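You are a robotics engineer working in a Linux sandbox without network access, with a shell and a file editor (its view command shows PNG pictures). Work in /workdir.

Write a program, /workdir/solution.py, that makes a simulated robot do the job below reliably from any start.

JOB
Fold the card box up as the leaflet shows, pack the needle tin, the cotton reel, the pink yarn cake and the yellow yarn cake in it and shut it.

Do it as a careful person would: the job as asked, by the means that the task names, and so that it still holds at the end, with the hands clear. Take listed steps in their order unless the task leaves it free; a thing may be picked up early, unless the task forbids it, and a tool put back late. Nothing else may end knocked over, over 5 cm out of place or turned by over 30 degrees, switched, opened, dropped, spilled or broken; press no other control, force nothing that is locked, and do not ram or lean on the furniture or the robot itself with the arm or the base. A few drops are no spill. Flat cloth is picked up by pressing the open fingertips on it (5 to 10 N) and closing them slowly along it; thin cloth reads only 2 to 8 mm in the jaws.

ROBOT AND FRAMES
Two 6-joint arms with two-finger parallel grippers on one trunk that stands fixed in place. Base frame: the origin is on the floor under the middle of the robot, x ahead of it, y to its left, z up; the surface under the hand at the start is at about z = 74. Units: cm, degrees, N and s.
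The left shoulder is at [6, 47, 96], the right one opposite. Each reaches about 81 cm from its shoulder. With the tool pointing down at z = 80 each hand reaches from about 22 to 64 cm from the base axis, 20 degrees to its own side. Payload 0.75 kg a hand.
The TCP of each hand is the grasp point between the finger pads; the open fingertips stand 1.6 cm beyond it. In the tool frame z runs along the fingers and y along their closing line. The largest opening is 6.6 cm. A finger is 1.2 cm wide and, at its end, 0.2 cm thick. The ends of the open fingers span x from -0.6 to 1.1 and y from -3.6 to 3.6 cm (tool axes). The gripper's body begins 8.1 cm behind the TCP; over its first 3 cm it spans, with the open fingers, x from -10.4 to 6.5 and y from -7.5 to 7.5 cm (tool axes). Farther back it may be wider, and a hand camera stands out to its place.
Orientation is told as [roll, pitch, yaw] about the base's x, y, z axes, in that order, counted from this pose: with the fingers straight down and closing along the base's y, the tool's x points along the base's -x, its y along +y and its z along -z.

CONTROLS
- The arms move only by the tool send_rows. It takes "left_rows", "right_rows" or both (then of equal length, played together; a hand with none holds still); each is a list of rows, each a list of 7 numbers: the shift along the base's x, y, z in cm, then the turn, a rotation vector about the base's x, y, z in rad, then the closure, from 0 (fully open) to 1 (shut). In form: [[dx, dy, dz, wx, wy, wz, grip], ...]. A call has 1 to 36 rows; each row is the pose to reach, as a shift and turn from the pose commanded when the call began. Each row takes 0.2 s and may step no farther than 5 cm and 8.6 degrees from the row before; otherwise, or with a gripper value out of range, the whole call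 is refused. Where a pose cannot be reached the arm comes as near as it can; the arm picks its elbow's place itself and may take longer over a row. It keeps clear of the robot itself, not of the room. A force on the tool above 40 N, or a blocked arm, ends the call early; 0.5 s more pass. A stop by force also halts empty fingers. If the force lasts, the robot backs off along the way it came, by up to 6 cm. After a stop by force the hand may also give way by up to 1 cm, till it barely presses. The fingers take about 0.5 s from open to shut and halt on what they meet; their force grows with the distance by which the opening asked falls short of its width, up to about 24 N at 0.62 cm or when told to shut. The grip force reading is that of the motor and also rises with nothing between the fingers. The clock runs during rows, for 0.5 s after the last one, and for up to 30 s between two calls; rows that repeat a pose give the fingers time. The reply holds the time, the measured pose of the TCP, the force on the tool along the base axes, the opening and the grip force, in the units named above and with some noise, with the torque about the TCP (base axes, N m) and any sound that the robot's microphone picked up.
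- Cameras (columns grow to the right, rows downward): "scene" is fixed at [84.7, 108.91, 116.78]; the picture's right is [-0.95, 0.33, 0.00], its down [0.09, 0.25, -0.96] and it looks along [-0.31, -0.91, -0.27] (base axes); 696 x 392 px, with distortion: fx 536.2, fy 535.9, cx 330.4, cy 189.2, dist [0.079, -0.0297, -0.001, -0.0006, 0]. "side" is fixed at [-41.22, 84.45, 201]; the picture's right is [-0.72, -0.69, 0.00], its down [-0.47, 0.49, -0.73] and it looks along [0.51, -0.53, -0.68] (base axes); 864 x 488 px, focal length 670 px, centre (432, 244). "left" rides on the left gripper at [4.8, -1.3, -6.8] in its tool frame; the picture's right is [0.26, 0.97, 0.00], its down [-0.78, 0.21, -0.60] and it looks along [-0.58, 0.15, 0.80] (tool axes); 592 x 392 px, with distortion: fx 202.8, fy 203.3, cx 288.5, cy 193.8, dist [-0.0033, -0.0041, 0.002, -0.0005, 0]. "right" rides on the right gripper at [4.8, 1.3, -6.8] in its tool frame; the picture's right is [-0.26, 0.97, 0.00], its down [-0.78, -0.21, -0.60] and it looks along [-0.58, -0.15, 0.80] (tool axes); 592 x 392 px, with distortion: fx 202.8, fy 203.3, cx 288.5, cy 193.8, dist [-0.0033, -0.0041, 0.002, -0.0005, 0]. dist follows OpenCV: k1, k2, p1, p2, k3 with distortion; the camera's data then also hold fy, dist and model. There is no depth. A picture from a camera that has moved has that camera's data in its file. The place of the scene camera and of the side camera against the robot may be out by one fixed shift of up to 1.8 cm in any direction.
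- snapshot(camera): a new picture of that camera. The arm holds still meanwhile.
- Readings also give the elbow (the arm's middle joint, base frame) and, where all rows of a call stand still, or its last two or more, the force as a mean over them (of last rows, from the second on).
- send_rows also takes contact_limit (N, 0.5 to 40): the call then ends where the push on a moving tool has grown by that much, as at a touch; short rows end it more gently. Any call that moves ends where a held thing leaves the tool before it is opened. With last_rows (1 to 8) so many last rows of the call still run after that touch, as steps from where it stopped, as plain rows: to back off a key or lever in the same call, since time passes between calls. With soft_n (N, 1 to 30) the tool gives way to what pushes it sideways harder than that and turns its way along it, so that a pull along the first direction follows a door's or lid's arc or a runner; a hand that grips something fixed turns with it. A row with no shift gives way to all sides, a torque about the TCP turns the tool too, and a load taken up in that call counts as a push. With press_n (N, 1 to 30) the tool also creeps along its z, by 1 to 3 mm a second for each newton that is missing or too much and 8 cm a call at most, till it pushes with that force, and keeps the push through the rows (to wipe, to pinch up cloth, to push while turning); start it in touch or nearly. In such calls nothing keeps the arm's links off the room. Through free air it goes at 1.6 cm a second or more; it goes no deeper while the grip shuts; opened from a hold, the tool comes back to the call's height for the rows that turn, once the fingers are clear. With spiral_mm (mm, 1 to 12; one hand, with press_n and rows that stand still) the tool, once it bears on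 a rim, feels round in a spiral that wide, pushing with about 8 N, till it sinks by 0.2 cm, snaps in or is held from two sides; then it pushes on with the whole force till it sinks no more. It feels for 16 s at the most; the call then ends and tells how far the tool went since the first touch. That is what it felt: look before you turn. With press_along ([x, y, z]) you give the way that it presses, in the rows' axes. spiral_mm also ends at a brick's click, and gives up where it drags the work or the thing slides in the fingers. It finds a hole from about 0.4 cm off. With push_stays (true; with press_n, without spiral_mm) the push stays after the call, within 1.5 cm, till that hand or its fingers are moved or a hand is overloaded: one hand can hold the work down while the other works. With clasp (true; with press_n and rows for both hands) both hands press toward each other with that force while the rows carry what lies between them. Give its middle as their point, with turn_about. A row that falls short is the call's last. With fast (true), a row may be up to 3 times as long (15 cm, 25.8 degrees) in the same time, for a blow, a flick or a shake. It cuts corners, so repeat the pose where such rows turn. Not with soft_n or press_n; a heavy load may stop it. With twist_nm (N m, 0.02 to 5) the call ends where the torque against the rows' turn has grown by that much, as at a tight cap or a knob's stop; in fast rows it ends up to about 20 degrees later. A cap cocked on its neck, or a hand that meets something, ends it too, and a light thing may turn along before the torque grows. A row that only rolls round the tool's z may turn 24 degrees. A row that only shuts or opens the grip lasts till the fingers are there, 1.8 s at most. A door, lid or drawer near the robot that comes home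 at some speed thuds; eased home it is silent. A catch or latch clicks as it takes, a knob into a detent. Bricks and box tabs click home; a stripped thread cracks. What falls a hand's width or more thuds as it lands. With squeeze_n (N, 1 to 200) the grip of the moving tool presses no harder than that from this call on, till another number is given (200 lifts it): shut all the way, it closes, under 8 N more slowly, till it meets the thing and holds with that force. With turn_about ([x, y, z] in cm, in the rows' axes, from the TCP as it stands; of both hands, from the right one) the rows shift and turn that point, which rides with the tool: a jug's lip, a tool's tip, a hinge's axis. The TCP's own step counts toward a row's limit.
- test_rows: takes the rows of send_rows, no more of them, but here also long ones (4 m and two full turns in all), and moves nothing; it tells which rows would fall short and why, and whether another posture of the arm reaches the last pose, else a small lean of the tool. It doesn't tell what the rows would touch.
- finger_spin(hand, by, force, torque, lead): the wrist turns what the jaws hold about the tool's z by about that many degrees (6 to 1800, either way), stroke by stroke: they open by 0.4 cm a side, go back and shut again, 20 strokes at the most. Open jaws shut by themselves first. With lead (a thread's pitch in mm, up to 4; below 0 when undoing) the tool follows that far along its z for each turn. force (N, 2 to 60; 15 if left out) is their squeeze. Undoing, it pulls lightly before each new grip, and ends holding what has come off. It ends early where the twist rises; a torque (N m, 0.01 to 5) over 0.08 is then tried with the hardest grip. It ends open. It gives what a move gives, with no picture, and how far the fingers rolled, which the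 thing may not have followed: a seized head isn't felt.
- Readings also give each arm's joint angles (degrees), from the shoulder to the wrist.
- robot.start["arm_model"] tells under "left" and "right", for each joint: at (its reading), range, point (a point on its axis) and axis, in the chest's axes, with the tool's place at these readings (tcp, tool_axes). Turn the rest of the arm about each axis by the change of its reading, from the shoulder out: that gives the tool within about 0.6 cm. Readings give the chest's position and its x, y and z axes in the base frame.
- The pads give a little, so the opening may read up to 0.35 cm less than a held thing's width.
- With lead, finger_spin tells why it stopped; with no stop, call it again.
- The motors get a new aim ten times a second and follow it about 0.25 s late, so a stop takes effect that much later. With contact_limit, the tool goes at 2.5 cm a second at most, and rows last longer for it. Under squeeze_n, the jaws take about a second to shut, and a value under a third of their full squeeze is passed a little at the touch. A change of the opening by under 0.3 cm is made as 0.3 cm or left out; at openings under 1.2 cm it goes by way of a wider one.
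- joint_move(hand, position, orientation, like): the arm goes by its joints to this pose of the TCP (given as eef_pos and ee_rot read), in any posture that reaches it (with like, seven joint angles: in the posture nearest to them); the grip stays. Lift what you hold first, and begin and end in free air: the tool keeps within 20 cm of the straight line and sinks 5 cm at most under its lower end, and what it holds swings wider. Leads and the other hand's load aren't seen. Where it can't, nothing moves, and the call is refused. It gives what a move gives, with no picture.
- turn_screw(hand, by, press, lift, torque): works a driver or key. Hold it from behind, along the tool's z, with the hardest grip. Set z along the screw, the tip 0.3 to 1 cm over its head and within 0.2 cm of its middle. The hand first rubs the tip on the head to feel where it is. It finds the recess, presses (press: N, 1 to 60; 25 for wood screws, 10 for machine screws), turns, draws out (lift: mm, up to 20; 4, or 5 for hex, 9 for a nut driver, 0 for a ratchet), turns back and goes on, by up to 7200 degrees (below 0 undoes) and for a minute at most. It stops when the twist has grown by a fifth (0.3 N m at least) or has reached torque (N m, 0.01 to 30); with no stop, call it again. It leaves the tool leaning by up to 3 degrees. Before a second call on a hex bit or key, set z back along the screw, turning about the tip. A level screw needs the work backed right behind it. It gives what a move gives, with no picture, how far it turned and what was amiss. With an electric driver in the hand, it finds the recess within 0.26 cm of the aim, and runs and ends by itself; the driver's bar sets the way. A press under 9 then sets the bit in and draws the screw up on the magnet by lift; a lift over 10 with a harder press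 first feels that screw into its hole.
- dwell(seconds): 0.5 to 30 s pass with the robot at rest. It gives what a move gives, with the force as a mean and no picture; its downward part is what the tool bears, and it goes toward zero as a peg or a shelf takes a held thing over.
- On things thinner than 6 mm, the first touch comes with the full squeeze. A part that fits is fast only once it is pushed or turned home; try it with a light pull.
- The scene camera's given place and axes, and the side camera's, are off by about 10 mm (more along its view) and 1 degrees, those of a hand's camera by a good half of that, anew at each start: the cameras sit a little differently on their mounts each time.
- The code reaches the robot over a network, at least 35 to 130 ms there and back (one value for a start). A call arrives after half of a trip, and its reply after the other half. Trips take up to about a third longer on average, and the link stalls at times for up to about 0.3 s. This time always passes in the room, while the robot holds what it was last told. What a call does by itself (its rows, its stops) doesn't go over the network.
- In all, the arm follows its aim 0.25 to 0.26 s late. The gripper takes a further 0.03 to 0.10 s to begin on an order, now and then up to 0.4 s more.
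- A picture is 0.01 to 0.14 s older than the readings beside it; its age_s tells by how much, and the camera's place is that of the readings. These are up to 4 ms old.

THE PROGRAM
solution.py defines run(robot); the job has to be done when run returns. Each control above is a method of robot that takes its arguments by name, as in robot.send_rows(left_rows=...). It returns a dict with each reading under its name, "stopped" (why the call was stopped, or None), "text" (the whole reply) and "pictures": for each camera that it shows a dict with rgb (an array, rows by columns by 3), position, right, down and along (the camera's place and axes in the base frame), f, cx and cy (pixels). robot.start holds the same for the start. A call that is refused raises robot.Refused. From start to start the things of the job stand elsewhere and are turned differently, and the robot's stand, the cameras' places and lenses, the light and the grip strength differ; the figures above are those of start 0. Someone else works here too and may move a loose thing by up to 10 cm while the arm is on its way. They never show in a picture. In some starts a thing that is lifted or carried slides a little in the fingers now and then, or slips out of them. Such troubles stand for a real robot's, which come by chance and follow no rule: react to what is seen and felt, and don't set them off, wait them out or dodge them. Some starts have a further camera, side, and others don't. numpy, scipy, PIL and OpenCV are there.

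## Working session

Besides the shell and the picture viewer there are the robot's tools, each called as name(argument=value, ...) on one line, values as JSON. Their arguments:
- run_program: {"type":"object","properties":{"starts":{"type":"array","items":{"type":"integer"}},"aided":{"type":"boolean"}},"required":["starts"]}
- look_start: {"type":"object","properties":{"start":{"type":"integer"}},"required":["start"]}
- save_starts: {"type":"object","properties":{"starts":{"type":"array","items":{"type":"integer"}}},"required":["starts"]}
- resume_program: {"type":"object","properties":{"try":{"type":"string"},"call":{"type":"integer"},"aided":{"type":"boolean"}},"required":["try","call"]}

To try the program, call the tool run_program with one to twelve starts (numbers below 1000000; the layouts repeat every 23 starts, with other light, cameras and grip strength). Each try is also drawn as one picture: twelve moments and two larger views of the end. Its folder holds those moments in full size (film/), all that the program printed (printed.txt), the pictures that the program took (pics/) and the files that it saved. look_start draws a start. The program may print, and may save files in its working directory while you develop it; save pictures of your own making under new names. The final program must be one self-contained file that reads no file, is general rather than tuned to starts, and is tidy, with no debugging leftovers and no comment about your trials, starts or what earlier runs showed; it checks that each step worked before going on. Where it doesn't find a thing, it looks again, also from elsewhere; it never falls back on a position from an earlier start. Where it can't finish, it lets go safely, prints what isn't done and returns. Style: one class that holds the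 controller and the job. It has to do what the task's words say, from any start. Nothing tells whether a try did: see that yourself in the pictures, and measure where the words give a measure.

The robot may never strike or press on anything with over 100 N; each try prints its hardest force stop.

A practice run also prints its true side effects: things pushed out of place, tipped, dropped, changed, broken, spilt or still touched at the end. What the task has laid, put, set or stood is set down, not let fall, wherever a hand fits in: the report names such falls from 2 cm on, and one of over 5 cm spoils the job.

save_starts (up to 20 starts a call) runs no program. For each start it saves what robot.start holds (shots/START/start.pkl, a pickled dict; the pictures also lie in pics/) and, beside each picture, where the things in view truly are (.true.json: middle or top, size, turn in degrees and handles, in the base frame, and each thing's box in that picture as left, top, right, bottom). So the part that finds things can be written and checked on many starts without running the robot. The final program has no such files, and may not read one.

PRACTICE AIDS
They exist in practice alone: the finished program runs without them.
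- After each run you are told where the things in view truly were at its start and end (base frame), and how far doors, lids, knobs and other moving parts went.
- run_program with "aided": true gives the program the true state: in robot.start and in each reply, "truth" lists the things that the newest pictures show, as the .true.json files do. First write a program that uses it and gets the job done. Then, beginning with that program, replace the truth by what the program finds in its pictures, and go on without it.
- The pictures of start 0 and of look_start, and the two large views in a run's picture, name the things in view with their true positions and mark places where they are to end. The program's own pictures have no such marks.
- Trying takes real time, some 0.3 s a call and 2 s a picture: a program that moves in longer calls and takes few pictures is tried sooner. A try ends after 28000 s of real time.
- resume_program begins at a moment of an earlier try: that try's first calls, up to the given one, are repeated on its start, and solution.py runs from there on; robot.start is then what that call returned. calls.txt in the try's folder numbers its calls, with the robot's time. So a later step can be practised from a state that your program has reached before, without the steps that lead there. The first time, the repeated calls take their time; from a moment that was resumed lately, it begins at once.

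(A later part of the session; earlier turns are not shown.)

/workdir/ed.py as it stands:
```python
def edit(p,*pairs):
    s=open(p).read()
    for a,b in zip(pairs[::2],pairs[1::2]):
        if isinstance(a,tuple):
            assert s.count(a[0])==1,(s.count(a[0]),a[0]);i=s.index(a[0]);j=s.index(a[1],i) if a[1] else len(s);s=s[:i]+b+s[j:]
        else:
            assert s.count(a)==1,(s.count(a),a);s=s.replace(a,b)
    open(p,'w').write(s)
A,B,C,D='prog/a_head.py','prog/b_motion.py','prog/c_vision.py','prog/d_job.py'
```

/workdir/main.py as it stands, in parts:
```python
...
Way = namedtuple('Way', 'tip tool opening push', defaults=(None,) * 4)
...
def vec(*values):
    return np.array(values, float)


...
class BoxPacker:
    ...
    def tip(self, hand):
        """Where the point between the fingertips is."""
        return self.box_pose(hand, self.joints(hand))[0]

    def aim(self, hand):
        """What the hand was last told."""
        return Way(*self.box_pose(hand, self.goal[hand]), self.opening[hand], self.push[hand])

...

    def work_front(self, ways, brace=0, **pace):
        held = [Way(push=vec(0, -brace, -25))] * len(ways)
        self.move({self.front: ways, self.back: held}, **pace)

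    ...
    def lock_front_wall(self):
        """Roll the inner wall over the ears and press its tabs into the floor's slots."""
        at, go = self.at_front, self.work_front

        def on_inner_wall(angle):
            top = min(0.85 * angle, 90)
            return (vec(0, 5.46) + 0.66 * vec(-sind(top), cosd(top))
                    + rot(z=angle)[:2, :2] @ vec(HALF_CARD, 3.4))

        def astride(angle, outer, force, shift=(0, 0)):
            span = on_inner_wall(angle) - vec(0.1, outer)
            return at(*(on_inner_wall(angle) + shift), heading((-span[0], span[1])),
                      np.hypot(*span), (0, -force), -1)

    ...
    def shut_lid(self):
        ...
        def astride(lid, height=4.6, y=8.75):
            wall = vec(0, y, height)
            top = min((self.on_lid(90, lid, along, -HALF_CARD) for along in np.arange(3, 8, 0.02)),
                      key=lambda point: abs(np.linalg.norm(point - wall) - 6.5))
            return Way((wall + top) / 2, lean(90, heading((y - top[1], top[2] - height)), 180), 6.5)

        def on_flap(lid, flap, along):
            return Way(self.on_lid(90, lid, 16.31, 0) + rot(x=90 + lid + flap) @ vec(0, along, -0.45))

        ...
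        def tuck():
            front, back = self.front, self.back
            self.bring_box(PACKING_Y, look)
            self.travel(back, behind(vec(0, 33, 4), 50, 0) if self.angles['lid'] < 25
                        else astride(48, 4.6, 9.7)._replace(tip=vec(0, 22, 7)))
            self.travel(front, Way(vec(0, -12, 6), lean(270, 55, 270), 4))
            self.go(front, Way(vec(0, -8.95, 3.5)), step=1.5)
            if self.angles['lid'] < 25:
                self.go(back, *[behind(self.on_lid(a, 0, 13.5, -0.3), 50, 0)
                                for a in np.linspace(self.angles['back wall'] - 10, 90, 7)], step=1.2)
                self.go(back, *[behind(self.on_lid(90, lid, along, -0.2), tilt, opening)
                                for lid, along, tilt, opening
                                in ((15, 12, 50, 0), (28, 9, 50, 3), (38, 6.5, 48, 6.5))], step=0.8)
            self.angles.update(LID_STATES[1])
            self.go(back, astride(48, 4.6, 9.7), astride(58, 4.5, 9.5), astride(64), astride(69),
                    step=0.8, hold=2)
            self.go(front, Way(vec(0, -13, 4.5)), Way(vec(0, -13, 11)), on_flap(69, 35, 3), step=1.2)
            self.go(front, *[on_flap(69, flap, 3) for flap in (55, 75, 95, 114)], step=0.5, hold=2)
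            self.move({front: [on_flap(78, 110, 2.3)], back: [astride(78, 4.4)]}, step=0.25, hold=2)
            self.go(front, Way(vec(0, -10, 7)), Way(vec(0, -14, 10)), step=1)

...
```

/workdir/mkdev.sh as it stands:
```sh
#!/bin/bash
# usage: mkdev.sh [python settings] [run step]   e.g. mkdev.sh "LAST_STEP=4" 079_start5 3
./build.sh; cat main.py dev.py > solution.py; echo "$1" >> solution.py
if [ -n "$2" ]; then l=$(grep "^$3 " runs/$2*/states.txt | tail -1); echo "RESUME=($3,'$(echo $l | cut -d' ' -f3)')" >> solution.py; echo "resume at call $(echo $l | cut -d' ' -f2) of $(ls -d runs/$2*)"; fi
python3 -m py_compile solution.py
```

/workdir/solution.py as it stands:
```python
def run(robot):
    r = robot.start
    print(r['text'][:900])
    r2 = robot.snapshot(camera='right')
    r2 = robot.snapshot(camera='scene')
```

```bash
cd /workdir && cat > probe.py <<'E'
import re
def run(robot):
    r = robot.start
    print(r['left_force'], r['left_eef_pos'], r['right_force'], r['stopped'], r['text'][-500:])
E
cp probe.py solution.py; grep -h -A1 "STOP.*held thing" runs/09[34]*/log.txt | grep -o -E "^\[[0-9]+|[LR]\[[^]]*\] d\[[^]]*\] F\[[^]]*\]|STOP stopped in row [0-9]+" | tr '\n' ' ' | sed 's/\[\([0-9][0-9][0-9]\) /\n\1 /g' | cut -c1-130 | head -60
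```

```text
235 L[-0.1  7.1  0.8] d[ 0.  -0.   0.3] F[ 1. -1.  2.] R[ 0.  -7.4  2.6] d[0.  0.1 0.3] F[3. 3. 1.] STOP stopped in row 2 
236 L[-0.2  7.1  0.7] d[-0.  -0.1  0.2] F[ 0. -0.  2.] R[ 0.1 -7.5  2.6] d[0.1 0.  0.3] F[ 2. -0. -1.] STOP stopped in row 1 
237 L[-0.1  7.1  0.7] d[ 0.  -0.   0.2] F[-10.   8.  29.] R[ 0.1 -7.4  2.6] d[0.1 0.  0.3] F[-4. -5.  8.] 
256 L[-0.1  6.9  0.9] d[-0.1 -0.2  0.4] F[-4.  5.  3.] R[ 0.1 -7.1  3. ] d[0.1 0.  0.4] F[6. 4. 2.] STOP stopped in row 2 
257 L[-0.2  6.9  0.8] d[-0.1 -0.2  0.3] F[-2.  2. 28.] R[ 0.1 -7.2  2.9] d[ 0.1 -0.   0.2] F[-4. -5.  9.] 
263 L[-0.1  6.8  0.8] d[-0.  -0.2  0.3] F[-1.  0.  2.] R[ 0.  -7.6  2.7] d[ 0.  -0.1  0.4] F[1. 0. 3.] STOP stopped in row 2 
264 L[-0.1  6.9  0.7] d[-0.  -0.2  0.2] F[-7.  5. 27.] R[ 0.1 -7.5  2.6] d[ 0.1 -0.1  0.3] F[-8. -8.  9.] 
265 L[-0.1  7.   0.8] d[ 0.1 -0.1  0.3] F[ 3. -2.  0.] R[ 0.1 -7.3  2.8] d[ 0.1 -0.1  0.2] F[1. 2. 2.] STOP stopped in row 2 
266 L[-0.1  7.   0.6] d[ 0.1 -0.1  0.1] F[-11.  13.  31.] R[ 0.1 -7.3  2.8] d[ 0.1 -0.2  0.1] F[-2. -1.  5.] 
267 L[-0.1  6.9  0.7] d[ 0.1 -0.2  0.2] F[ 3. -2. -0.] R[ 0.1 -7.6  2.5] d[ 0.1 -0.1  0.2] F[2. 1. 1.] STOP stopped in row 2 
268 L[-0.1  6.9  0.7] d[ 0.1 -0.2  0.2] F[ 3. -5. 23.] R[ 0.1 -7.6  2.4] d[ 0.1 -0.1  0.1] F[-8. -6.  6.] 
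257 L[ 0.1 -7.3  2.9] d[ 0.1 -0.2  0.3] F[-0.  0.  1.] R[-0.2  6.9  0.7] d[-0.2 -0.2  0.2] F[-1.  1.  2.] STOP stopped in row 2 
258 L[ 0.2 -7.4  2.9] d[ 0.2 -0.2  0.2] F[-8. -7.  7.] R[-0.2  6.9  0.7] d[-0.1 -0.2  0.2] F[-0. -1. 28.] 
259 L[ 0.1 -7.7  2.5] d[ 0.1 -0.2  0.2] F[-0.  0. -1.] R[-0.1  6.9  0.7] d[-0.1 -0.2  0.2] F[-1.  2.  2.] STOP stopped in row 2 
260 L[ 0.1 -7.7  2.5] d[ 0.1 -0.2  0.2] F[-4. -6.  8.] R[-0.2  6.9  0.7] d[-0.1 -0.2  0.2] F[-5.  3. 24.] 
274 L[-0.2  6.9  0.8] d[-0.  -0.2  0.3] F[-1.  1.  3.] R[ 0.1 -7.6  2.6] d[ 0.1 -0.1  0.3] F[ 1.  0. -0.] STOP stopped in row 2 
275 L[-0.1  6.8  0.8] d[ 0.  -0.2  0.3] F[-8.  5. 27.] R[ 0.2 -7.5  2.5] d[ 0.2 -0.1  0.2] F[-4. -5.  8.] 
257 L[0.  6.8 0.8] d[ 0.1 -0.2  0.3] F[ 2. -0.  1.] R[ 0.2 -7.5  2.7] d[ 0.2 -0.1  0.5] F[2. 3. 1.] STOP stopped in row 2 
258 L[0.1 6.9 0.6] d[ 0.2 -0.1  0.1] F[-1. -2. 19.] R[ 0.1 -7.6  2.4] d[ 0.1 -0.1  0.2] F[-7. -6.  8.] 
234 L[-0.3  6.9  0.7] d[-0.  -0.1  0.2] F[ 2. -1.  1.] R[ 0.1 -7.2  2.9] d[ 0.1 -0.1  0.2] F[3. 3. 0.] STOP stopped in row 2 
235 L[-0.2  7.   0.7] d[-0.  -0.1  0.2] F[ 3. -4. 26.] R[ 0.1 -7.2  2.9] d[ 0.1 -0.1  0.2] F[-2. -3.  8.] 
236 L[-0.2  6.9  0.7] d[ 0.  -0.1  0.2] F[ 2. -2.  2.] R[ 0.1 -7.6  2.4] d[ 0.1 -0.1  0.1] F[ 3.  3. -0.] STOP stopped in row 2 
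237 L[-0.2  6.9  0.7] d[ 0.  -0.1  0.2] F[-5.  3. 28.] R[ 0.1 -7.5  2.4] d[ 0.1 -0.1  0.1] F[-0. -2.  6.] 
264 L[-0.2  7.   0.7] d[-0.  -0.2  0.2] F[ 1. -2.  1.] R[ 0.1 -7.5  2.6] d[ 0.1 -0.   0.3] F[ 4.  3. -0.] STOP stopped in row 2 
265 L[-0.2  7.   0.6] d[-0.  -0.1  0.1] F[-3. -1. 22.] R[ 0.2 -7.5  2.4] d[ 0.2 -0.1  0.1] F[-6. -5.  8.] 
282 L[0.  6.9 0.8] d[ 0.1 -0.1  0.3] F[ 2. -1.  1.] R[ 0.1 -7.5  2.7] d[ 0.1 -0.1  0.4] F[2. 2. 1.] STOP stopped in row 2 
283 L[0.  6.9 0.8] d[ 0.2 -0.1  0.3] F[-4.  3. 31.] R[ 0.1 -7.6  2.5] d[ 0.1 -0.2  0.2] F[-5. -7. 10.] 
302 L[0.1 7.  0.8] d[ 0.2 -0.1  0.3] F[ 2. -1.  2.] R[-0.1 -8.   2. ] d[-0.1 -0.1 -0. ] F[2. 2. 1.] STOP stopped in row 2 
303 L[0.1 7.  0.8] d[ 0.3 -0.2  0.3] F[-6.  3. 27.] R[-0. -8.  2.] d[-0.  -0.1 -0. ] F[ 6.  6. -1.] 
235 L[-0.2  6.9  0.7] d[ 0.  -0.1  0.2] F[ 2. -1.  1.] R[ 0.1 -7.5  2.7] d[ 0.1 -0.   0.4] F[1. 1. 2.] STOP stopped in row 2 
236 L[-0.1  6.9  0.8] d[ 0.  -0.2  0.3] F[-8.  5. 27.] R[ 0.1 -7.5  2.5] d[ 0.1 -0.   0.2] F[-6. -7. 10.] 
248 L[-0.  -7.1  3. ] d[-0.  -0.   0.3] F[-2. -2.  1.] R[-0.2  7.   0.7] d[ 0.1 -0.2  0.2] F[-1.  2.  3.] STOP stopped in row 2 
249 L[-0.  -7.2  2.9] d[-0.  -0.   0.2] F[-2. -3.  8.] R[-0.2  7.   0.7] d[ 0.1 -0.2  0.2] F[-1. -0. 24.] 
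254 L[-0.2  6.9  0.7] d[-0.1 -0.2  0.2] F[-1.  2.  2.] R[ 0.1 -7.1  2.9] d[0.1 0.  0.2] F[3. 3. 1.] STOP stopped in row 2 
255 L[-0.2  6.9  0.8] d[-0.  -0.3  0.3] F[-4.  2. 29.] R[ 0.1 -7.2  2.8] d[ 0.1 -0.1  0.1] F[-5. -4.  6.] 
256 L[-0.2  6.9  0.8] d[-0.1 -0.3  0.3] F[-2.  3.  1.] R[ 0.1 -7.5  2.4] d[ 0.1 -0.   0.1] F[ 1. -0.  1.] STOP stopped in row 2 
257 L[-0.2  6.9  0.8] d[-0.1 -0.3  0.3] F[-4.  1. 29.] R[ 0.1 -7.4  2.4] d[0.1 0.  0.1] F[-5. -7.  5.] 
252 L[0.1 6.8 0.7] d[ 0.1 -0.2  0.2] F[-3.  3.  2.] R[ 0.1 -7.2  2.9] d[ 0.1 -0.1  0.2] F[3. 3. 0.] STOP stopped in row 2 
253 L[0.1 6.8 0.7] d[ 0.1 -0.2  0.2] F[-7.  4. 27.] R[ 0.2 -7.3  2.7] d[ 0.2 -0.1 -0. ] F[-6. -5.  7.] 
268 L[-0.1  6.9  0.7] d[ 0.2 -0.2  0.2] F[-3.  3.  2.] R[-0.  -7.2  2.9] d[-0.  -0.   0.2] F[-0. -0.  0.] STOP stopped in row 2 
269 L[0.1 6.9 0.7] d[ 0.3 -0.1  0.2] F[-1. -1. 28.] R[ 0.  -7.2  2.7] d[ 0.  -0.1  0. ] F[-6. -7.  7.] 
257 L[-0.1  6.8  0.7] d[-0.1 -0.2  0.2] F[-4.  5.  3.] R[ 0.2 -7.4  2.7] d[0.2 0.  0.4] F[1. 2. 1.] STOP stopped in row 2 
258 L[-0.1  6.8  0.7] d[-0.1 -0.3  0.2] F[ 2. -4. 23.] R[ 0.2 -7.5  2.3] d[ 0.2 -0.   0. ] F[-4. -4.  6.] 
256 L[-0.1  6.9  0.8] d[-0.  -0.1  0.3] F[-3.  3.  1.] R[-0.  -7.   3.3] d[-0.  -0.1  0.1] F[-0.  1. -1.] STOP stopped in row 2 
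257 L[-0.   6.9  0.7] d[ 0.  -0.2  0.2] F[-9.  9. 29.] R[ 0.  -7.2  3. ] d[ 0.  -0.3 -0.2] F[-3. -3.  6.] 
257 L[-0.3  6.9  0.6] d[-0.2 -0.1  0.1] F[-3.  3.  1.] R[-0.  -7.6  2.6] d[-0.  -0.2  0.4] F[-0. -0.  1.] STOP stopped in row 2 
258 L[-0.2  6.9  0.6] d[-0.1 -0.1  0.1] F[-2.  1. 28.] R[ 0.1 -7.6  2.4] d[ 0.1 -0.2  0.1] F[-7. -7.  8.] 
250 L[-0.2  7.   0.7] d[-0.1 -0.   0.2] F[-2.  2.  3.] R[-0.1 -7.1  2.9] d[-0.1  0.   0.3] F[-1. -1.  1.] STOP stopped in row 2 
251 L[-0.2  6.9  0.6] d[-0.1 -0.1  0.1] F[-4.  2. 23.] R[-0.1 -7.2  2.7] d[-0.1 -0.   0.1] F[-6. -5.  6.] 
252 L[-0.1  7.   0.6] d[-0.1 -0.   0.1] F[-1.  3.  2.] R[-0.1 -7.4  2.3] d[-0.1  0.   0. ] F[-1. -1. -0.] STOP stopped in row 2 
253 L[-0.2  6.9  0.6] d[-0.1 -0.1  0.1] F[-1.  1. 27.] R[-0.  -7.5  2.3] d[-0. -0.  0.] F[-1. -3.  8.] 
263 L[0.1 7.  0.6] d[ 0.1 -0.   0.1] F[ 2. -0.  2.] R[ 0.  -7.6  2.6] d[ 0.  -0.1  0.3] F[2. 2. 2.] STOP stopped in row 2 
264 L[0.2 6.9 0.6] d[ 0.2 -0.1  0.1] F[-6.  3. 27.] R[ 0.2 -7.6  2.3] d[ 0.2 -0.1  0. ] F[-6. -7.  7.] 
311 L[-0.   7.1  0.6] d[ 0.1 -0.   0.1] F[-2.  1.  2.] R[ 0.1 -7.1  3. ] d[0.1 0.  0.3] F[-1.  1.  0.] STOP stopped in row 2 
312 L[0.  7.1 0.7] d[ 0.2 -0.   0.2] F[-8.  6. 30.] R[ 0.1 -7.1  2.9] d[ 0.1 -0.   0.2] F[-1. -2.  7.] 
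```

resume_program(try="095_start101", call=244)

```text
start 101: the program ran to its end; ended at 493 s after 0 calls; force stops 0; side effects: pack is still touched; pack inner is still touched; picture: runs/102_start101/film.png
truly, at the start (base frame, cm): card box middle [34.3, -6.3, 74.1], turned -36.0 degrees; needle tin middle [36.0, -35.1, 74.9], turned 119.0 degrees; card box inside top [34.4, -6.1, 74.3], turned -36.0 degrees; cotton reel middle [58.5, -22.2, 75.1], turned -101.0 degrees; pink yarn cake middle [42.9, 34.2, 75.2], turned 32.0 degrees; yellow yarn cake middle [42.4, 55.5, 75.2], turned -6.0 degrees; card box front wall middle [27.6, -15.4, 74.1], turned to -0.0 degrees (shut 90.0, open 0.0); card box wall top middle [25.8, -17.8, 74.1], turned to -0.0 degrees (shut 90.0, open 0.0); card box right front ear middle [36.4, -21.7, 74.1], turned to -0.0 degrees (shut 90.0, open 0.0); card box right side middle [43.0, -12.6, 74.1], turned to -0.0 degrees (shut 90.0, open 0.0); card box inner wall middle [24.1, -20.2, 74.1], turned to 0.0 degrees (shut 90.0, open 0.0); card box left front ear middle [18.9, -9.0, 74.1], turned to -0.0 degrees (shut 90.0, open 0.0); card box left side middle [25.5, 0.1, 74.1], turned to -0.0 degrees (shut 90.0, open 0.0); card box left back ear middle [32.2, 9.2, 74.1], turned to 0.0 degrees (shut 90.0, open 0.0); card box back wall middle [40.9, 2.9, 74.1], turned to -0.0 degrees (shut 90.0, open 0.0); card box left lid wing middle [39.6, 17.6, 74.1], turned to 0.0 degrees (shut 90.0, open 0.0)
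truly, at the end (base frame, cm): card box middle [39.7, -3.1, 74.1], turned 0.0 degrees; needle tin middle [36.0, -35.1, 74.9], turned 119.0 degrees; card box inside top [39.7, -2.9, 74.3], turned 0.0 degrees; cotton reel middle [58.5, -22.2, 75.1], turned -101.0 degrees; pink yarn cake middle [43.9, 42.1, 75.2], turned 32.0 degrees; yellow yarn cake middle [42.4, 55.5, 75.2], turned -6.0 degrees; card box wall top middle [39.6, -11.5, 79.4], turned to 96.7 degrees (shut 90.0, open 0.0); card box front wall middle [39.6, -11.8, 76.8], turned to 89.4 degrees (shut 90.0, open 0.0); card box inner wall middle [39.6, -9.3, 77.5], turned to 40.9 degrees (shut 90.0, open 0.0); card box back wall middle [39.8, 8.2, 74.2], turned to 0.4 degrees (shut 90.0, open 0.0); card box right front ear middle [44.8, -11.5, 76.7], turned to 90.0 degrees (shut 90.0, open 0.0); card box left back ear middle [34.6, 5.3, 76.8], turned to 90.2 degrees (shut 90.0, open 0.0); card box right back ear middle [44.9, 5.2, 76.7], turned to 89.5 degrees (shut 90.0, open 0.0); card box left front ear middle [34.4, -11.4, 76.8], turned to 89.6 degrees (shut 90.0, open 0.0); card box right side middle [47.8, -3.2, 76.8], turned to 91.4 degrees (shut 90.0, open 0.0); card box left side middle [31.6, -3.0, 76.8], turned to 90.0 degrees (shut 90.0, open 0.0)
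truly, parts that move: card box front wall turns from 90 (shut) to 0 (open) degrees: -0 at the start, -0.1 to 90.5 on the way, 89.4 at the end; card box wall top turns from 90 (shut) to 0 (open) degrees: -0 at the start, -0.1 to 96.7 on the way, 96.7 at the end; card box right front ear turns from 90 (shut) to 0 (open) degrees: -0 at the start, -50.9 to 156.3 on the way, 90 at the end; card box right side turns from 90 (shut) to 0 (open) degrees: -0 at the start, -0 to 153.6 on the way, 91.4 at the end; card box inner wall turns from 90 (shut) to 0 (open) degrees: 0 at the start, 0 to 40.9 on the way, 40.9 at the end; card box left front ear turns from 90 (shut) to 0 (open) degrees: -0 at the start, -62.3 to 155.9 on the way, 89.6 at the end; card box left side turns from 90 (shut) to 0 (open) degrees: -0 at the start, -0 to 155.9 on the way, 90 at the end; card box left back ear turns from 90 (shut) to 0 (open) degrees: 0 at the start, -62.3 to 155.9 on the way, 90.2 at the end
[-10.9, 11.4, 35.5] [39.01, 4.2, 76.07] [-4.9, -5.3, 4.9] None -10.85, 78.25]
right_ee_rot: [16.3, 1.0, -1.4]
right_force: [-4.9, -5.3, 4.9]
right_wrist_torque: [0.07, -0.09, -0.07]
right_opening: 3.39
right_grip_force: 0.7
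right_joint angles: [41.7, 36.8, 0.0, 92.5, 19.0, 41.7, 29.9]
right_elbow: [23.01, -31.91, 116.5]
left joints allow a turn about the tool's z of: [70.0, -270.0]
right joints allow a turn about the tool's z of: [140.0, -200.0]
chest position: [-0.05, -0.0, 96.0]
chest axes: [[1.0, 0.0, 0.0006], [0.0, 1.0, -0.0001], [-0.0006, 0.0001, 1.0]]
```

```bash
cd /workdir && grep -h "STOP" runs/09[346]*/log.txt | awk '{print $3}' | sed 's/:[0-9]*//g' | sort | uniq -c; python3 - <<'E'
from ed import *
edit(D,
'''    def work_front(self, ways, brace=0, **pace):
        held = [Way(push=vec(0, -brace, -25))] * len(ways)
''','''    def work_front(self, ways, brace=0, down=25, **pace):
        held = [Way(push=vec(0, -brace, -down))] * len(ways)
''',
'''        """Roll the inner wall over the ears and press its tabs into the floor's slots."""
        at, go = self.at_front, self.work_front
''','''        """Roll the inner wall over the ears and press its tabs into the floor's slots."""
        at, go = self.at_front, partial(self.work_front, down=17)
''',
'''                        else astride(48, 4.6, 9.7)._replace(tip=vec(0, 22, 7)))''',
'''                        else astride(48, 4.4, 10.4)._replace(tip=vec(0, 22, 7)))''',
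'''in ((15, 12, 50, 0), (28, 9, 50, 3), (38, 6.5, 48, 6.5))], step=0.8)''',
'''in ((15, 12, 50, 0), (28, 9, 48, 3), (38, 5.8, 42, 6.5))], step=0.8)''',
'''            self.go(back, astride(48, 4.6, 9.7), astride(58, 4.5, 9.5), astride(64), astride(69),
                    step=0.8, hold=2)
            self.go(front, Way(vec(0, -13, 4.5)), Way(vec(0, -13, 11)), on_flap(69, 35, 3), step=1.2)
            self.go(front, *[on_flap(69, flap, 3) for flap in (55, 75, 95, 114)], step=0.5, hold=2)
''','''            self.go(back, astride(48, 4.4, 10.4), astride(58, 4.3, 10), astride(64, 4.3, 9),
                    astride(69), step=0.8, hold=2)
            if self.tip(back)[2] > self.aim(back).tip[2] + 0.7:
                raise RuntimeError('the lid does not come down')
            self.go(front, Way(vec(0, -14, 4.5)), Way(vec(0, -14, 14.5)), on_flap(69, -20, 3), step=1.5)
            self.go(front, *[on_flap(69, flap, 3) for flap in range(14, 115, 20)], step=0.5, hold=2)
''')
E
./mkdev.sh "MAX_MISHAPS=8;FRESH=True" 096_start110 16
```

```text
     29 act<until
      1 drag_blank<bring_box
resume at call 468 of runs/096_start110
```

resume_program(try="095_start110", call=474, aided=true)

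```text
start 110: the program ran to its end; ended at 1017 s after 26 calls; force stops 0; side effects: none; picture: runs/103_start110/film.png
truly, at the start (base frame, cm): card box middle [34.1, -6.0, 74.1], turned 7.0 degrees; needle tin middle [43.1, -38.1, 74.9], turned -24.0 degrees; card box inside top [34.0, -5.9, 74.3], turned 7.0 degrees; cotton reel middle [57.8, -33.6, 75.1], turned -144.0 degrees; pink yarn cake middle [53.7, 36.9, 75.2], turned -73.0 degrees; yellow yarn cake middle [28.3, 36.7, 75.2], turned 173.0 degrees; card box right lid wing middle [41.2, 17.4, 74.1], turned to 0.0 degrees (shut 90.0, open 0.0); card box lid middle [31.5, 16.0, 74.1], turned to 0.0 degrees (shut 90.0, open 0.0); card box right back ear middle [43.5, 6.4, 74.1], turned to 0.0 degrees (shut 90.0, open 0.0); card box back wall middle [32.8, 5.2, 74.1], turned to -0.0 degrees (shut 90.0, open 0.0); card box lid flap middle [30.4, 26.2, 74.1], turned to 0.0 degrees (shut 90.0, open 0.0); card box left lid wing middle [21.8, 15.2, 74.1], turned to 0.0 degrees (shut 90.0, open 0.0); card box front wall middle [35.3, -17.3, 74.1], turned to -0.0 degrees (shut 90.0, open 0.0); card box wall top middle [35.7, -20.2, 74.1], turned to -0.0 degrees (shut 90.0, open 0.0); card box left front ear middle [24.6, -18.4, 74.1], turned to -0.0 degrees (shut 90.0, open 0.0); card box inner wall middle [36.0, -23.2, 74.1], turned to -0.0 degrees (shut 90.0, open 0.0)
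truly, at the end (base frame, cm): card box middle [40.0, -0.1, 74.1], turned 0.0 degrees; needle tin middle [37.5, -3.6, 75.2], turned 1.0 degrees; card box inside top [40.0, 0.1, 74.3], turned 0.0 degrees; cotton reel middle [44.0, -3.3, 75.4], turned -143.0 degrees; pink yarn cake middle [36.4, 2.5, 75.5], turned -72.0 degrees; yellow yarn cake middle [43.6, 2.5, 75.5], turned -176.0 degrees; card box wall top middle [40.0, -8.5, 79.5], turned to 85.5 degrees (shut 90.0, open 0.0); card box front wall middle [40.0, -8.8, 76.8], turned to 89.5 degrees (shut 90.0, open 0.0); card box inner wall middle [40.0, -8.1, 76.9], turned to 93.7 degrees (shut 90.0, open 0.0); card box lid flap middle [40.0, -7.6, 77.2], turned to 87.2 degrees (shut 90.0, open 0.0); card box left front ear middle [34.8, -8.5, 76.8], turned to 89.6 degrees (shut 90.0, open 0.0); card box lid middle [40.0, 0.6, 79.4], turned to 92.5 degrees (shut 90.0, open 0.0); card box back wall middle [40.0, 8.7, 76.8], turned to 87.6 degrees (shut 90.0, open 0.0); card box left back ear middle [34.7, 8.2, 76.8], turned to 89.5 degrees (shut 90.0, open 0.0); card box right back ear middle [45.2, 8.2, 76.8], turned to 89.5 degrees (shut 90.0, open 0.0); card box left lid wing middle [32.4, 0.3, 77.4], turned to 93.0 degrees (shut 90.0, open 0.0)
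truly, parts that move: card box right lid wing turns from 90 (shut) to 0 (open) degrees: 0 at the start, 0 to 95.3 on the way, 95.2 at the end; card box lid turns from 90 (shut) to 0 (open) degrees: 0 at the start, -1.3 to 92.5 on the way, 92.5 at the end; card box right back ear turns from 90 (shut) to 0 (open) degrees: 0 at the start, 0 to 90 on the way, 89.5 at the end; card box back wall turns from 90 (shut) to 0 (open) degrees: -0 at the start, -0 to 90.5 on the way, 87.6 at the end; card box lid flap turns from 90 (shut) to 0 (open) degrees: 0 at the start, 0 to 109.6 on the way, 87.2 at the end; card box left lid wing turns from 90 (shut) to 0 (open) degrees: 0 at the start, 0 to 93.1 on the way, 93 at the end; card box front wall turns from 90 (shut) to 0 (open) degrees: -0 at the start, -0 to 89.6 on the way, 89.5 at the end; card box wall top turns from 90 (shut) to 0 (open) degrees: -0 at the start, -0 to 86 on the way, 85.5 at the end
The box is folded, packed and shut.
t=1017 front wall=89.5 wall top=85.5 inner wall=93.7 back wall=87.6 lid=92.5 flap=87.2 side+1=90.5 back ear+1=89.5 wing+1=95.2 side-1=89.9 front ear-1=89.6 back ear-1=89.5 wing-1=93.0
```

resume_program(try="095_start110", call=496, aided=true)

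```text
start 110: the program ran to its end; ended at 1478 s after 176 calls; force stops 0; side effects: none; picture: runs/104_start110/film.png
truly, at the start (base frame, cm): card box middle [34.1, -6.0, 74.1], turned 7.0 degrees; needle tin middle [43.1, -38.1, 74.9], turned -24.0 degrees; card box inside top [34.0, -5.9, 74.3], turned 7.0 degrees; cotton reel middle [57.8, -33.6, 75.1], turned -144.0 degrees; pink yarn cake middle [53.7, 36.9, 75.2], turned -73.0 degrees; yellow yarn cake middle [28.3, 36.7, 75.2], turned 173.0 degrees; card box right lid wing middle [41.2, 17.4, 74.1], turned to 0.0 degrees (shut 90.0, open 0.0); card box lid middle [31.5, 16.0, 74.1], turned to 0.0 degrees (shut 90.0, open 0.0); card box right back ear middle [43.5, 6.4, 74.1], turned to 0.0 degrees (shut 90.0, open 0.0); card box back wall middle [32.8, 5.2, 74.1], turned to -0.0 degrees (shut 90.0, open 0.0); card box lid flap middle [30.4, 26.2, 74.1], turned to 0.0 degrees (shut 90.0, open 0.0); card box left lid wing middle [21.8, 15.2, 74.1], turned to 0.0 degrees (shut 90.0, open 0.0); card box front wall middle [35.3, -17.3, 74.1], turned to -0.0 degrees (shut 90.0, open 0.0); card box wall top middle [35.7, -20.2, 74.1], turned to -0.0 degrees (shut 90.0, open 0.0); card box left front ear middle [24.6, -18.4, 74.1], turned to -0.0 degrees (shut 90.0, open 0.0); card box inner wall middle [36.0, -23.2, 74.1], turned to -0.0 degrees (shut 90.0, open 0.0)
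truly, at the end (base frame, cm): card box middle [40.6, -0.6, 74.1], turned 2.0 degrees; needle tin middle [38.3, -5.6, 75.2], turned 3.0 degrees; card box inside top [40.6, -0.4, 74.3], turned 2.0 degrees; cotton reel middle [45.0, -4.7, 75.4], turned -140.0 degrees; pink yarn cake middle [36.8, 1.7, 75.5], turned -70.0 degrees; yellow yarn cake middle [44.1, 2.0, 75.5], turned -174.0 degrees; card box lid flap middle [40.7, -4.5, 91.6], turned to -41.2 degrees (shut 90.0, open 0.0); card box wall top middle [40.9, -9.0, 79.5], turned to 85.7 degrees (shut 90.0, open 0.0); card box front wall middle [40.9, -9.3, 76.8], turned to 89.5 degrees (shut 90.0, open 0.0); card box inner wall middle [40.9, -8.6, 76.9], turned to 93.5 degrees (shut 90.0, open 0.0); card box lid middle [40.4, 2.3, 84.4], turned to 59.7 degrees (shut 90.0, open 0.0); card box right lid wing middle [48.1, 1.1, 83.0], turned to 93.8 degrees (shut 90.0, open 0.0); card box left lid wing middle [32.7, 0.5, 83.0], turned to 88.1 degrees (shut 90.0, open 0.0); card box back wall middle [40.2, 8.4, 76.8], turned to 82.2 degrees (shut 90.0, open 0.0); card box right back ear middle [45.4, 8.0, 76.8], turned to 89.2 degrees (shut 90.0, open 0.0); card box left back ear middle [35.0, 7.5, 76.8], turned to 89.1 degrees (shut 90.0, open 0.0)
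truly, parts that move: card box right lid wing turns from 90 (shut) to 0 (open) degrees: 0 at the start, 0 to 95.2 on the way, 93.8 at the end; card box lid turns from 90 (shut) to 0 (open) degrees: 0 at the start, 0 to 94.9 on the way, 59.7 at the end; card box right back ear turns from 90 (shut) to 0 (open) degrees: 0 at the start, 0 to 93.1 on the way, 89.2 at the end; card box back wall turns from 90 (shut) to 0 (open) degrees: -0 at the start, -0 to 90.6 on the way, 82.2 at the end; card box lid flap turns from 90 (shut) to 0 (open) degrees: 0 at the start, -113 to 98.6 on the way, -41.2 at the end; card box left lid wing turns from 90 (shut) to 0 (open) degrees: 0 at the start, 0 to 93 on the way, 88.1 at the end; card box front wall turns from 90 (shut) to 0 (open) degrees: -0 at the start, -0 to 89.9 on the way, 89.5 at the end; card box wall top turns from 90 (shut) to 0 (open) degrees: -0 at the start, -0 to 86.3 on the way, 85.7 at the end
The box is folded, packed and shut.
t=1478 front wall=89.5 wall top=85.7 inner wall=93.5 back wall=82.2 lid=59.7 flap=-41.2 side+1=90.3 back ear+1=89.5 wing+1=93.8 side-1=89.7 back ear-1=89.1 wing-1=88.1
```

```bash
cd /workdir && sed -n 8,14p runs/103_start110/log.txt | cut -c1-200; echo; cat runs/104_start110/log.txt | cut -c1-200 | head -50
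```

```text
[475 956s] tuck:1451<act:1471  L[ 0.1 33.1  3.9] d[ 0.1  0.1 -0.1] F[-5.  1.  4.] o0.0 R[ 0.2 -9.1  3.7] d[ 0.2 -0.1  0.2] F[-6. -4.  5.] o4.0    
[476 963s] tuck:1453<act:1471  R[ 0.2 -9.   3.6] d[ 0.2 -0.1  0.1] F[-4. -4.  4.] o4.0 lid=7.1   
[477 967s] tuck:1455<act:1471  L[0.2 7.6 8.2] d[ 0.2 -0.   0.3] F[0. 1. 4.] o6.48 R[ 0.2 -9.   3.6] d[ 0.2 -0.   0.1] F[-2. -3.  5.] o4.0 back wall=90.5 lid=39.2 back ear+1=90.0 back ear-1=90.0   
[478 970s] tuck:1459<act:1471  L[0.5 6.3 6.2] d[0.5 0.4 0.1] F[-7. 10.  2.] o6.45 R[ 0.2 -9.   3.6] d[ 0.2 -0.   0.1] F[-2. -3.  3.] o4.0 lid=68.8   
[479 973s] tuck:1463<act:1471  L[0.3 6.  6.3] d[0.3 0.1 0.1] F[-6.  7.  3.] o6.45 R[ 0.  -8.5 13.6] d[ 0. -0.  0.] F[-7. -5.  3.] o4.0 lid=67.6   
[480 978s] tuck:1464<act:1471  L[0.4 6.  6.3] d[0.4 0.1 0.2] F[-4.  5.  3.] o6.48 R[ 0.4 -7.3  8.2] d[ 0.4 -0.5 -0.1] F[-7. -8.  4.] o4.0 flap=109.6   
[481 980s] tuck:1465<act:1471  L[0.3 5.9 5.9] d[0.3 0.1 0.2] F[-7.  9.  2.] o6.45 R[ 0.2 -7.7  6.3] d[ 0.2 -0.3 -0.2] F[-0. -1.  3.] o4.0 lid=74.9 flap=107.7   

[468 930s] STEP 16 shut the lid
[469 1012s] travel:372<look:602  front wall=89.5 wall top=85.6 inner wall=93.6 back wall=49.5 lid=53.5 flap=9.2 side+1=90.5 back ear+1=89.2 wing+1=95.2 side-1=89.9 back ear-1=88.6 wing-1=93.0   
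[470 1014s] travel:374<look:602     
[471 1014s] LOOK ok=True share 0.92 n=139 sig [0.02 0.03 0.19] box [40.22 -0.64 73.92] err [-0.38 -0.54] yaw -0.4 err -0.4 back wall 51±1.7/49.5 lid 51±2.3/53.5
[472 1015s] travel:371<tuck:1448     
[473 1016s] travel:372<tuck:1448     
[474 1020s] travel:374<tuck:1448  L[ 0.  22.1  7.1] d[0.  0.1 0.1] F[ 1. -0.  4.] o6.51    
[475 1022s] travel:371<tuck:1450  L[ 0.1 22.1  7.1] d[0.1 0.1 0.1] F[0. 0. 4.] o6.51    
[476 1025s] travel:374<tuck:1450  L[-0.1 22.1  6.9] d[-0.1  0.1 -0.1] F[-0.  1.  4.] o6.51 R[  0. -12.   6.] d[0. 0. 0.] F[-6. -5.  5.] o4.0    
[477 1026s] tuck:1451<act:1471  L[-0.1 22.1  6.9] d[-0.1  0.1 -0.1] F[0. 1. 3.] o6.51 R[ 0.1 -8.9  3.6] d[0.1 0.  0.1] F[-6. -5.  4.] o4.0    
[478 1032s] tuck:1459<act:1471  L[0.3 6.3 6.2] d[ 0.3  0.4 -0. ] F[-9. 10.  1.] o6.51 R[ 0.3 -9.   3.4] d[ 0.3 -0.  -0.1] F[-4. -5.  4.] o4.0 back wall=90.4 lid=70.2 back ear-1=90.0   
[479 1036s] tuck:1463<act:1471  L[0.2 6.1 6.2] d[0.2 0.2 0. ] F[-7.  7.  2.] o6.51 R[-0.1 -8.5 13.6] d[-0.1  0.   0. ] F[-7. -5.  3.] o4.0 back wall=89.0   
[480 1041s] tuck:1464<act:1471  L[0.3 6.1 6.2] d[0.3 0.2 0.1] F[-4.  6.  3.] o6.54 R[ 0.3 -7.2  8.2] d[ 0.3 -0.3 -0.1] F[-8. -8.  4.] o4.0 lid=84.5 flap=12.0   
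[481 1043s] tuck:1465<act:1471  L[0.2 5.9 5.7] d[0.2 0.2 0.1] F[-8.  9.  1.] o6.51 R[ 0.1 -7.4  6.5] d[0.1 0.  0.1] F[1. 1. 4.] o4.0 lid=89.6   
[482 1046s] tuck:1466<act:1471  L[0.1 5.8 5.7] d[0.1 0.  0.1] F[-6.  6.  2.] o6.51 R[  0.  -13.9  10. ] d[0.  0.1 0. ] F[ 7.  5. -6.] o4.0 lid=78.7   
[483 1047s] act:1475<until:782  L[0.2 5.6 5.2] d[0.2 0.  0.4] F[-8. 10.  4.] o6.48 R[ -0.1 -13.9  10.1] d[-0.1  0.1  0.1] F[ 7.  4. -6.] o4.0 back wall=90.5 lid=87.8   
[484 1049s] act:1477<until:782  L[0.2 5.6 5.1] d[0.2 0.  0.3] F[-7.  9.  4.] o6.48 R[-0.2 -5.9  9.2] d[-0.2  0.1  0.2] F[-7. -7.  1.] o4.0    
[485 1051s] act:1478<until:782  L[0.2 5.6 5.1] d[0.2 0.  0.3] F[-6.  7.  2.] o6.51 R[ 0.1 -5.8  6.1] d[0.1 0.2 0.6] F[-4. -4. 12.] o4.0 back wall=89.0 lid=90.3 flap=-19.7   
[486 1067s] wait:360<act:1479  L[0.2 5.6 5. ] d[0.2 0.  0.2] F[-4.  5.  2.] o6.51 R[ 0.  -5.7  6. ] d[0.  0.3 0.5] F[-1. -1.  9.] o3.97 lid=91.8 flap=-32.3 wing-1=92.0   
[487 1069s] act:1480<until:782  L[-0.1  7.5  7.8] d[-0.1 -0.   0. ] F[ 10. -11.  -4.] o6.51 R[-0.1 -5.7  5.9] d[-0.1  0.3  0.4] F[-1. -0.  8.] o3.97 back wall=87.9   
[488 1071s] act:1481<until:782  L[-0.1  7.5  7.8] d[-0.1 -0.   0.1] F[ 8. -9. -4.] o6.51 R[-0.2 -5.7  8.2] d[-0.2  0.3  0.2] F[ 1.  2. -5.] o4.0 back wall=86.9 lid=84.3 flap=-6.9   
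[489 1071s] travel:371<stand_by:382  L[-0.1  7.5  9. ] d[-0.1 -0.1  0. ] F[ 1. -1. -5.] o6.51 R[-0.2 -5.6  8.3] d[-0.2  0.4  0.3] F[ 3.  4. -4.] o4.0    
[490 1075s] travel:374<stand_by:382  R[-0.1 -5.5  8.4] d[-0.1  0.5  0.4] F[ 3.  3. -4.] o4.0    
[491 1076s] travel:371<look:602  R[-0.2 -5.6  9.1] d[-0.2  0.4  0.1] F[-0. -1. -6.] o4.0 lid=81.3   
[492 1078s] travel:374<look:602  lid=55.1 flap=-3.3 back ear-1=88.6   
[493 1078s] LOOK ok=True share 0.90 n=139 sig [0.02 0.03 0.19] box [40.74 -1.47 73.92] err [-0.46 -0.67] yaw -0.2 err -0.2 back wall 51±1.5/86.6 lid 53±2.1/55.1
[494 1079s] travel:371<stand_by:382     
[495 1081s] travel:374<stand_by:382     
[496 1082s] travel:371<grip_tray:953     
[497 1086s] travel:374<grip_tray:953  R[-0.1 -8.5  7.5] d[-0.1 -0.2  0. ] F[1. 0. 2.] o3.29    
[498 1088s] grip_tray:954<pull_tray:960  R[-0.  -8.5  2.4] d[-0.  -0.2 -0.1] F[-7. -7.  4.] o0.84 back wall=49.4   
[499 1090s] pull_tray:961<bring_box:928  R[-1.  -6.9  2.5] d[-0. -0.  0.] F[ -8. -10.   1.] o0.84    
[500 1091s] pull_tray:963<bring_box:928  R[-1.  -6.9  2.5] d[-0. -0.  0.] F[-8. -8.  2.] o2.64    
[501 1092s] travel:371<stand_by:382  R[-0.  -8.3  2.5] d[-0. -0.  0.] F[-6. -8.  2.] o2.64    
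[502 1094s] travel:374<stand_by:382  R[ 0.  -8.3  2.6] d[0.  0.  0.1] F[-5. -7.  1.] o2.64    
[503 1096s] travel:371<stand_by:382     
[504 1100s] travel:374<stand_by:382     
[505 1101s] travel:371<look:602     
[506 1102s] travel:374<look:602     
[507 1102s] LOOK ok=True share 0.70 n=172 sig [0.03 0.03 0.2 ] box [39.7  -0.13 73.92] err [-0.4  -0.63] yaw 0.6 err -0.4 back wall 52±1.9/49.3 lid 51±2.5/54.6
[508 1104s] travel:371<tuck:1448     
[509 1109s] travel:374<tuck:1448  L[-0.  22.2  7. ] d[-0.   0.2  0. ] F[ 2. -0.  3.] o6.51    
[510 1112s] travel:374<tuck:1450  L[-0.  22.2  6.9] d[-0.   0.2 -0.1] F[1. 1. 4.] o6.51 R[  0.  -12.2   6. ] d[ 0.  -0.2  0. ] F[-5. -5.  4.] o3.97    
[511 1113s] tuck:1451<act:1471  L[-0.1 22.1  6.9] d[-0.1  0.1 -0.1] F[1. 0. 4.] o6.51 R[ 0.2 -9.   3.5] d[ 0.2 -0.1  0. ] F[-5. -5.  5.] o3.97    
[512 1119s] tuck:1459<act:1471  L[0.3 6.3 6.1] d[ 0.3  0.4 -0.1] F[-6.  9.  3.] o6.51 R[ 0.4 -9.1  3.4] d[ 0.4 -0.1 -0.1] F[-4. -4.  4.] o3.97 back wall=90.4 lid=69.7 back ear-1=90.0   
[513 1123s] tuck:1463<act:1471  L[0.2 6.  6.2] d[ 0.2  0.1 -0. ] F[-4.  5.  2.] o6.51 R[ 0.1 -8.6 13.5] d[ 0.1 -0.  -0.1] F[-7. -4.  3.] o3.97 back wall=88.5 lid=71.0   
[514 1128s] tuck:1464<act:1471  L[0.2 6.  6.1] d[ 0.2  0.1 -0.1] F[-3.  6.  3.] o6.54 R[ 0.3 -7.3  8.2] d[ 0.3 -0.4 -0.1] F[-8. -9.  4.] o4.0 back wall=87.0 lid=85.6 flap=-1.6   
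[515 1130s] tuck:1465<act:1471  L[0.1 5.9 5.7] d[0.1 0.1 0.1] F[-7.  8.  1.] o6.51 R[ 0.1 -7.5  6.5] d[ 0.1 -0.1  0. ] F[1. 1. 5.] o3.97 back wall=88.8 lid=89.7   
[516 1132s] tuck:1466<act:1471  L[0.1 5.8 5.7] d[0.1 0.1 0.1] F[-5.  7.  3.] o6.51 R[  0.2 -14.   10.3] d[ 0.2 -0.   0.3] F[ 7.  4. -7.] o3.97 lid=79.5 flap=-0.1   
[517 1134s] act:1475<until:782  L[0.2 5.6 5.1] d[0.2 0.1 0.3] F[-8. 10.  3.] o6.48 R[  0.1 -14.1  10.2] d[ 0.1 -0.1  0.2] F[ 6.  4. -7.] o3.97 back wall=90.5 lid=88.3   
```

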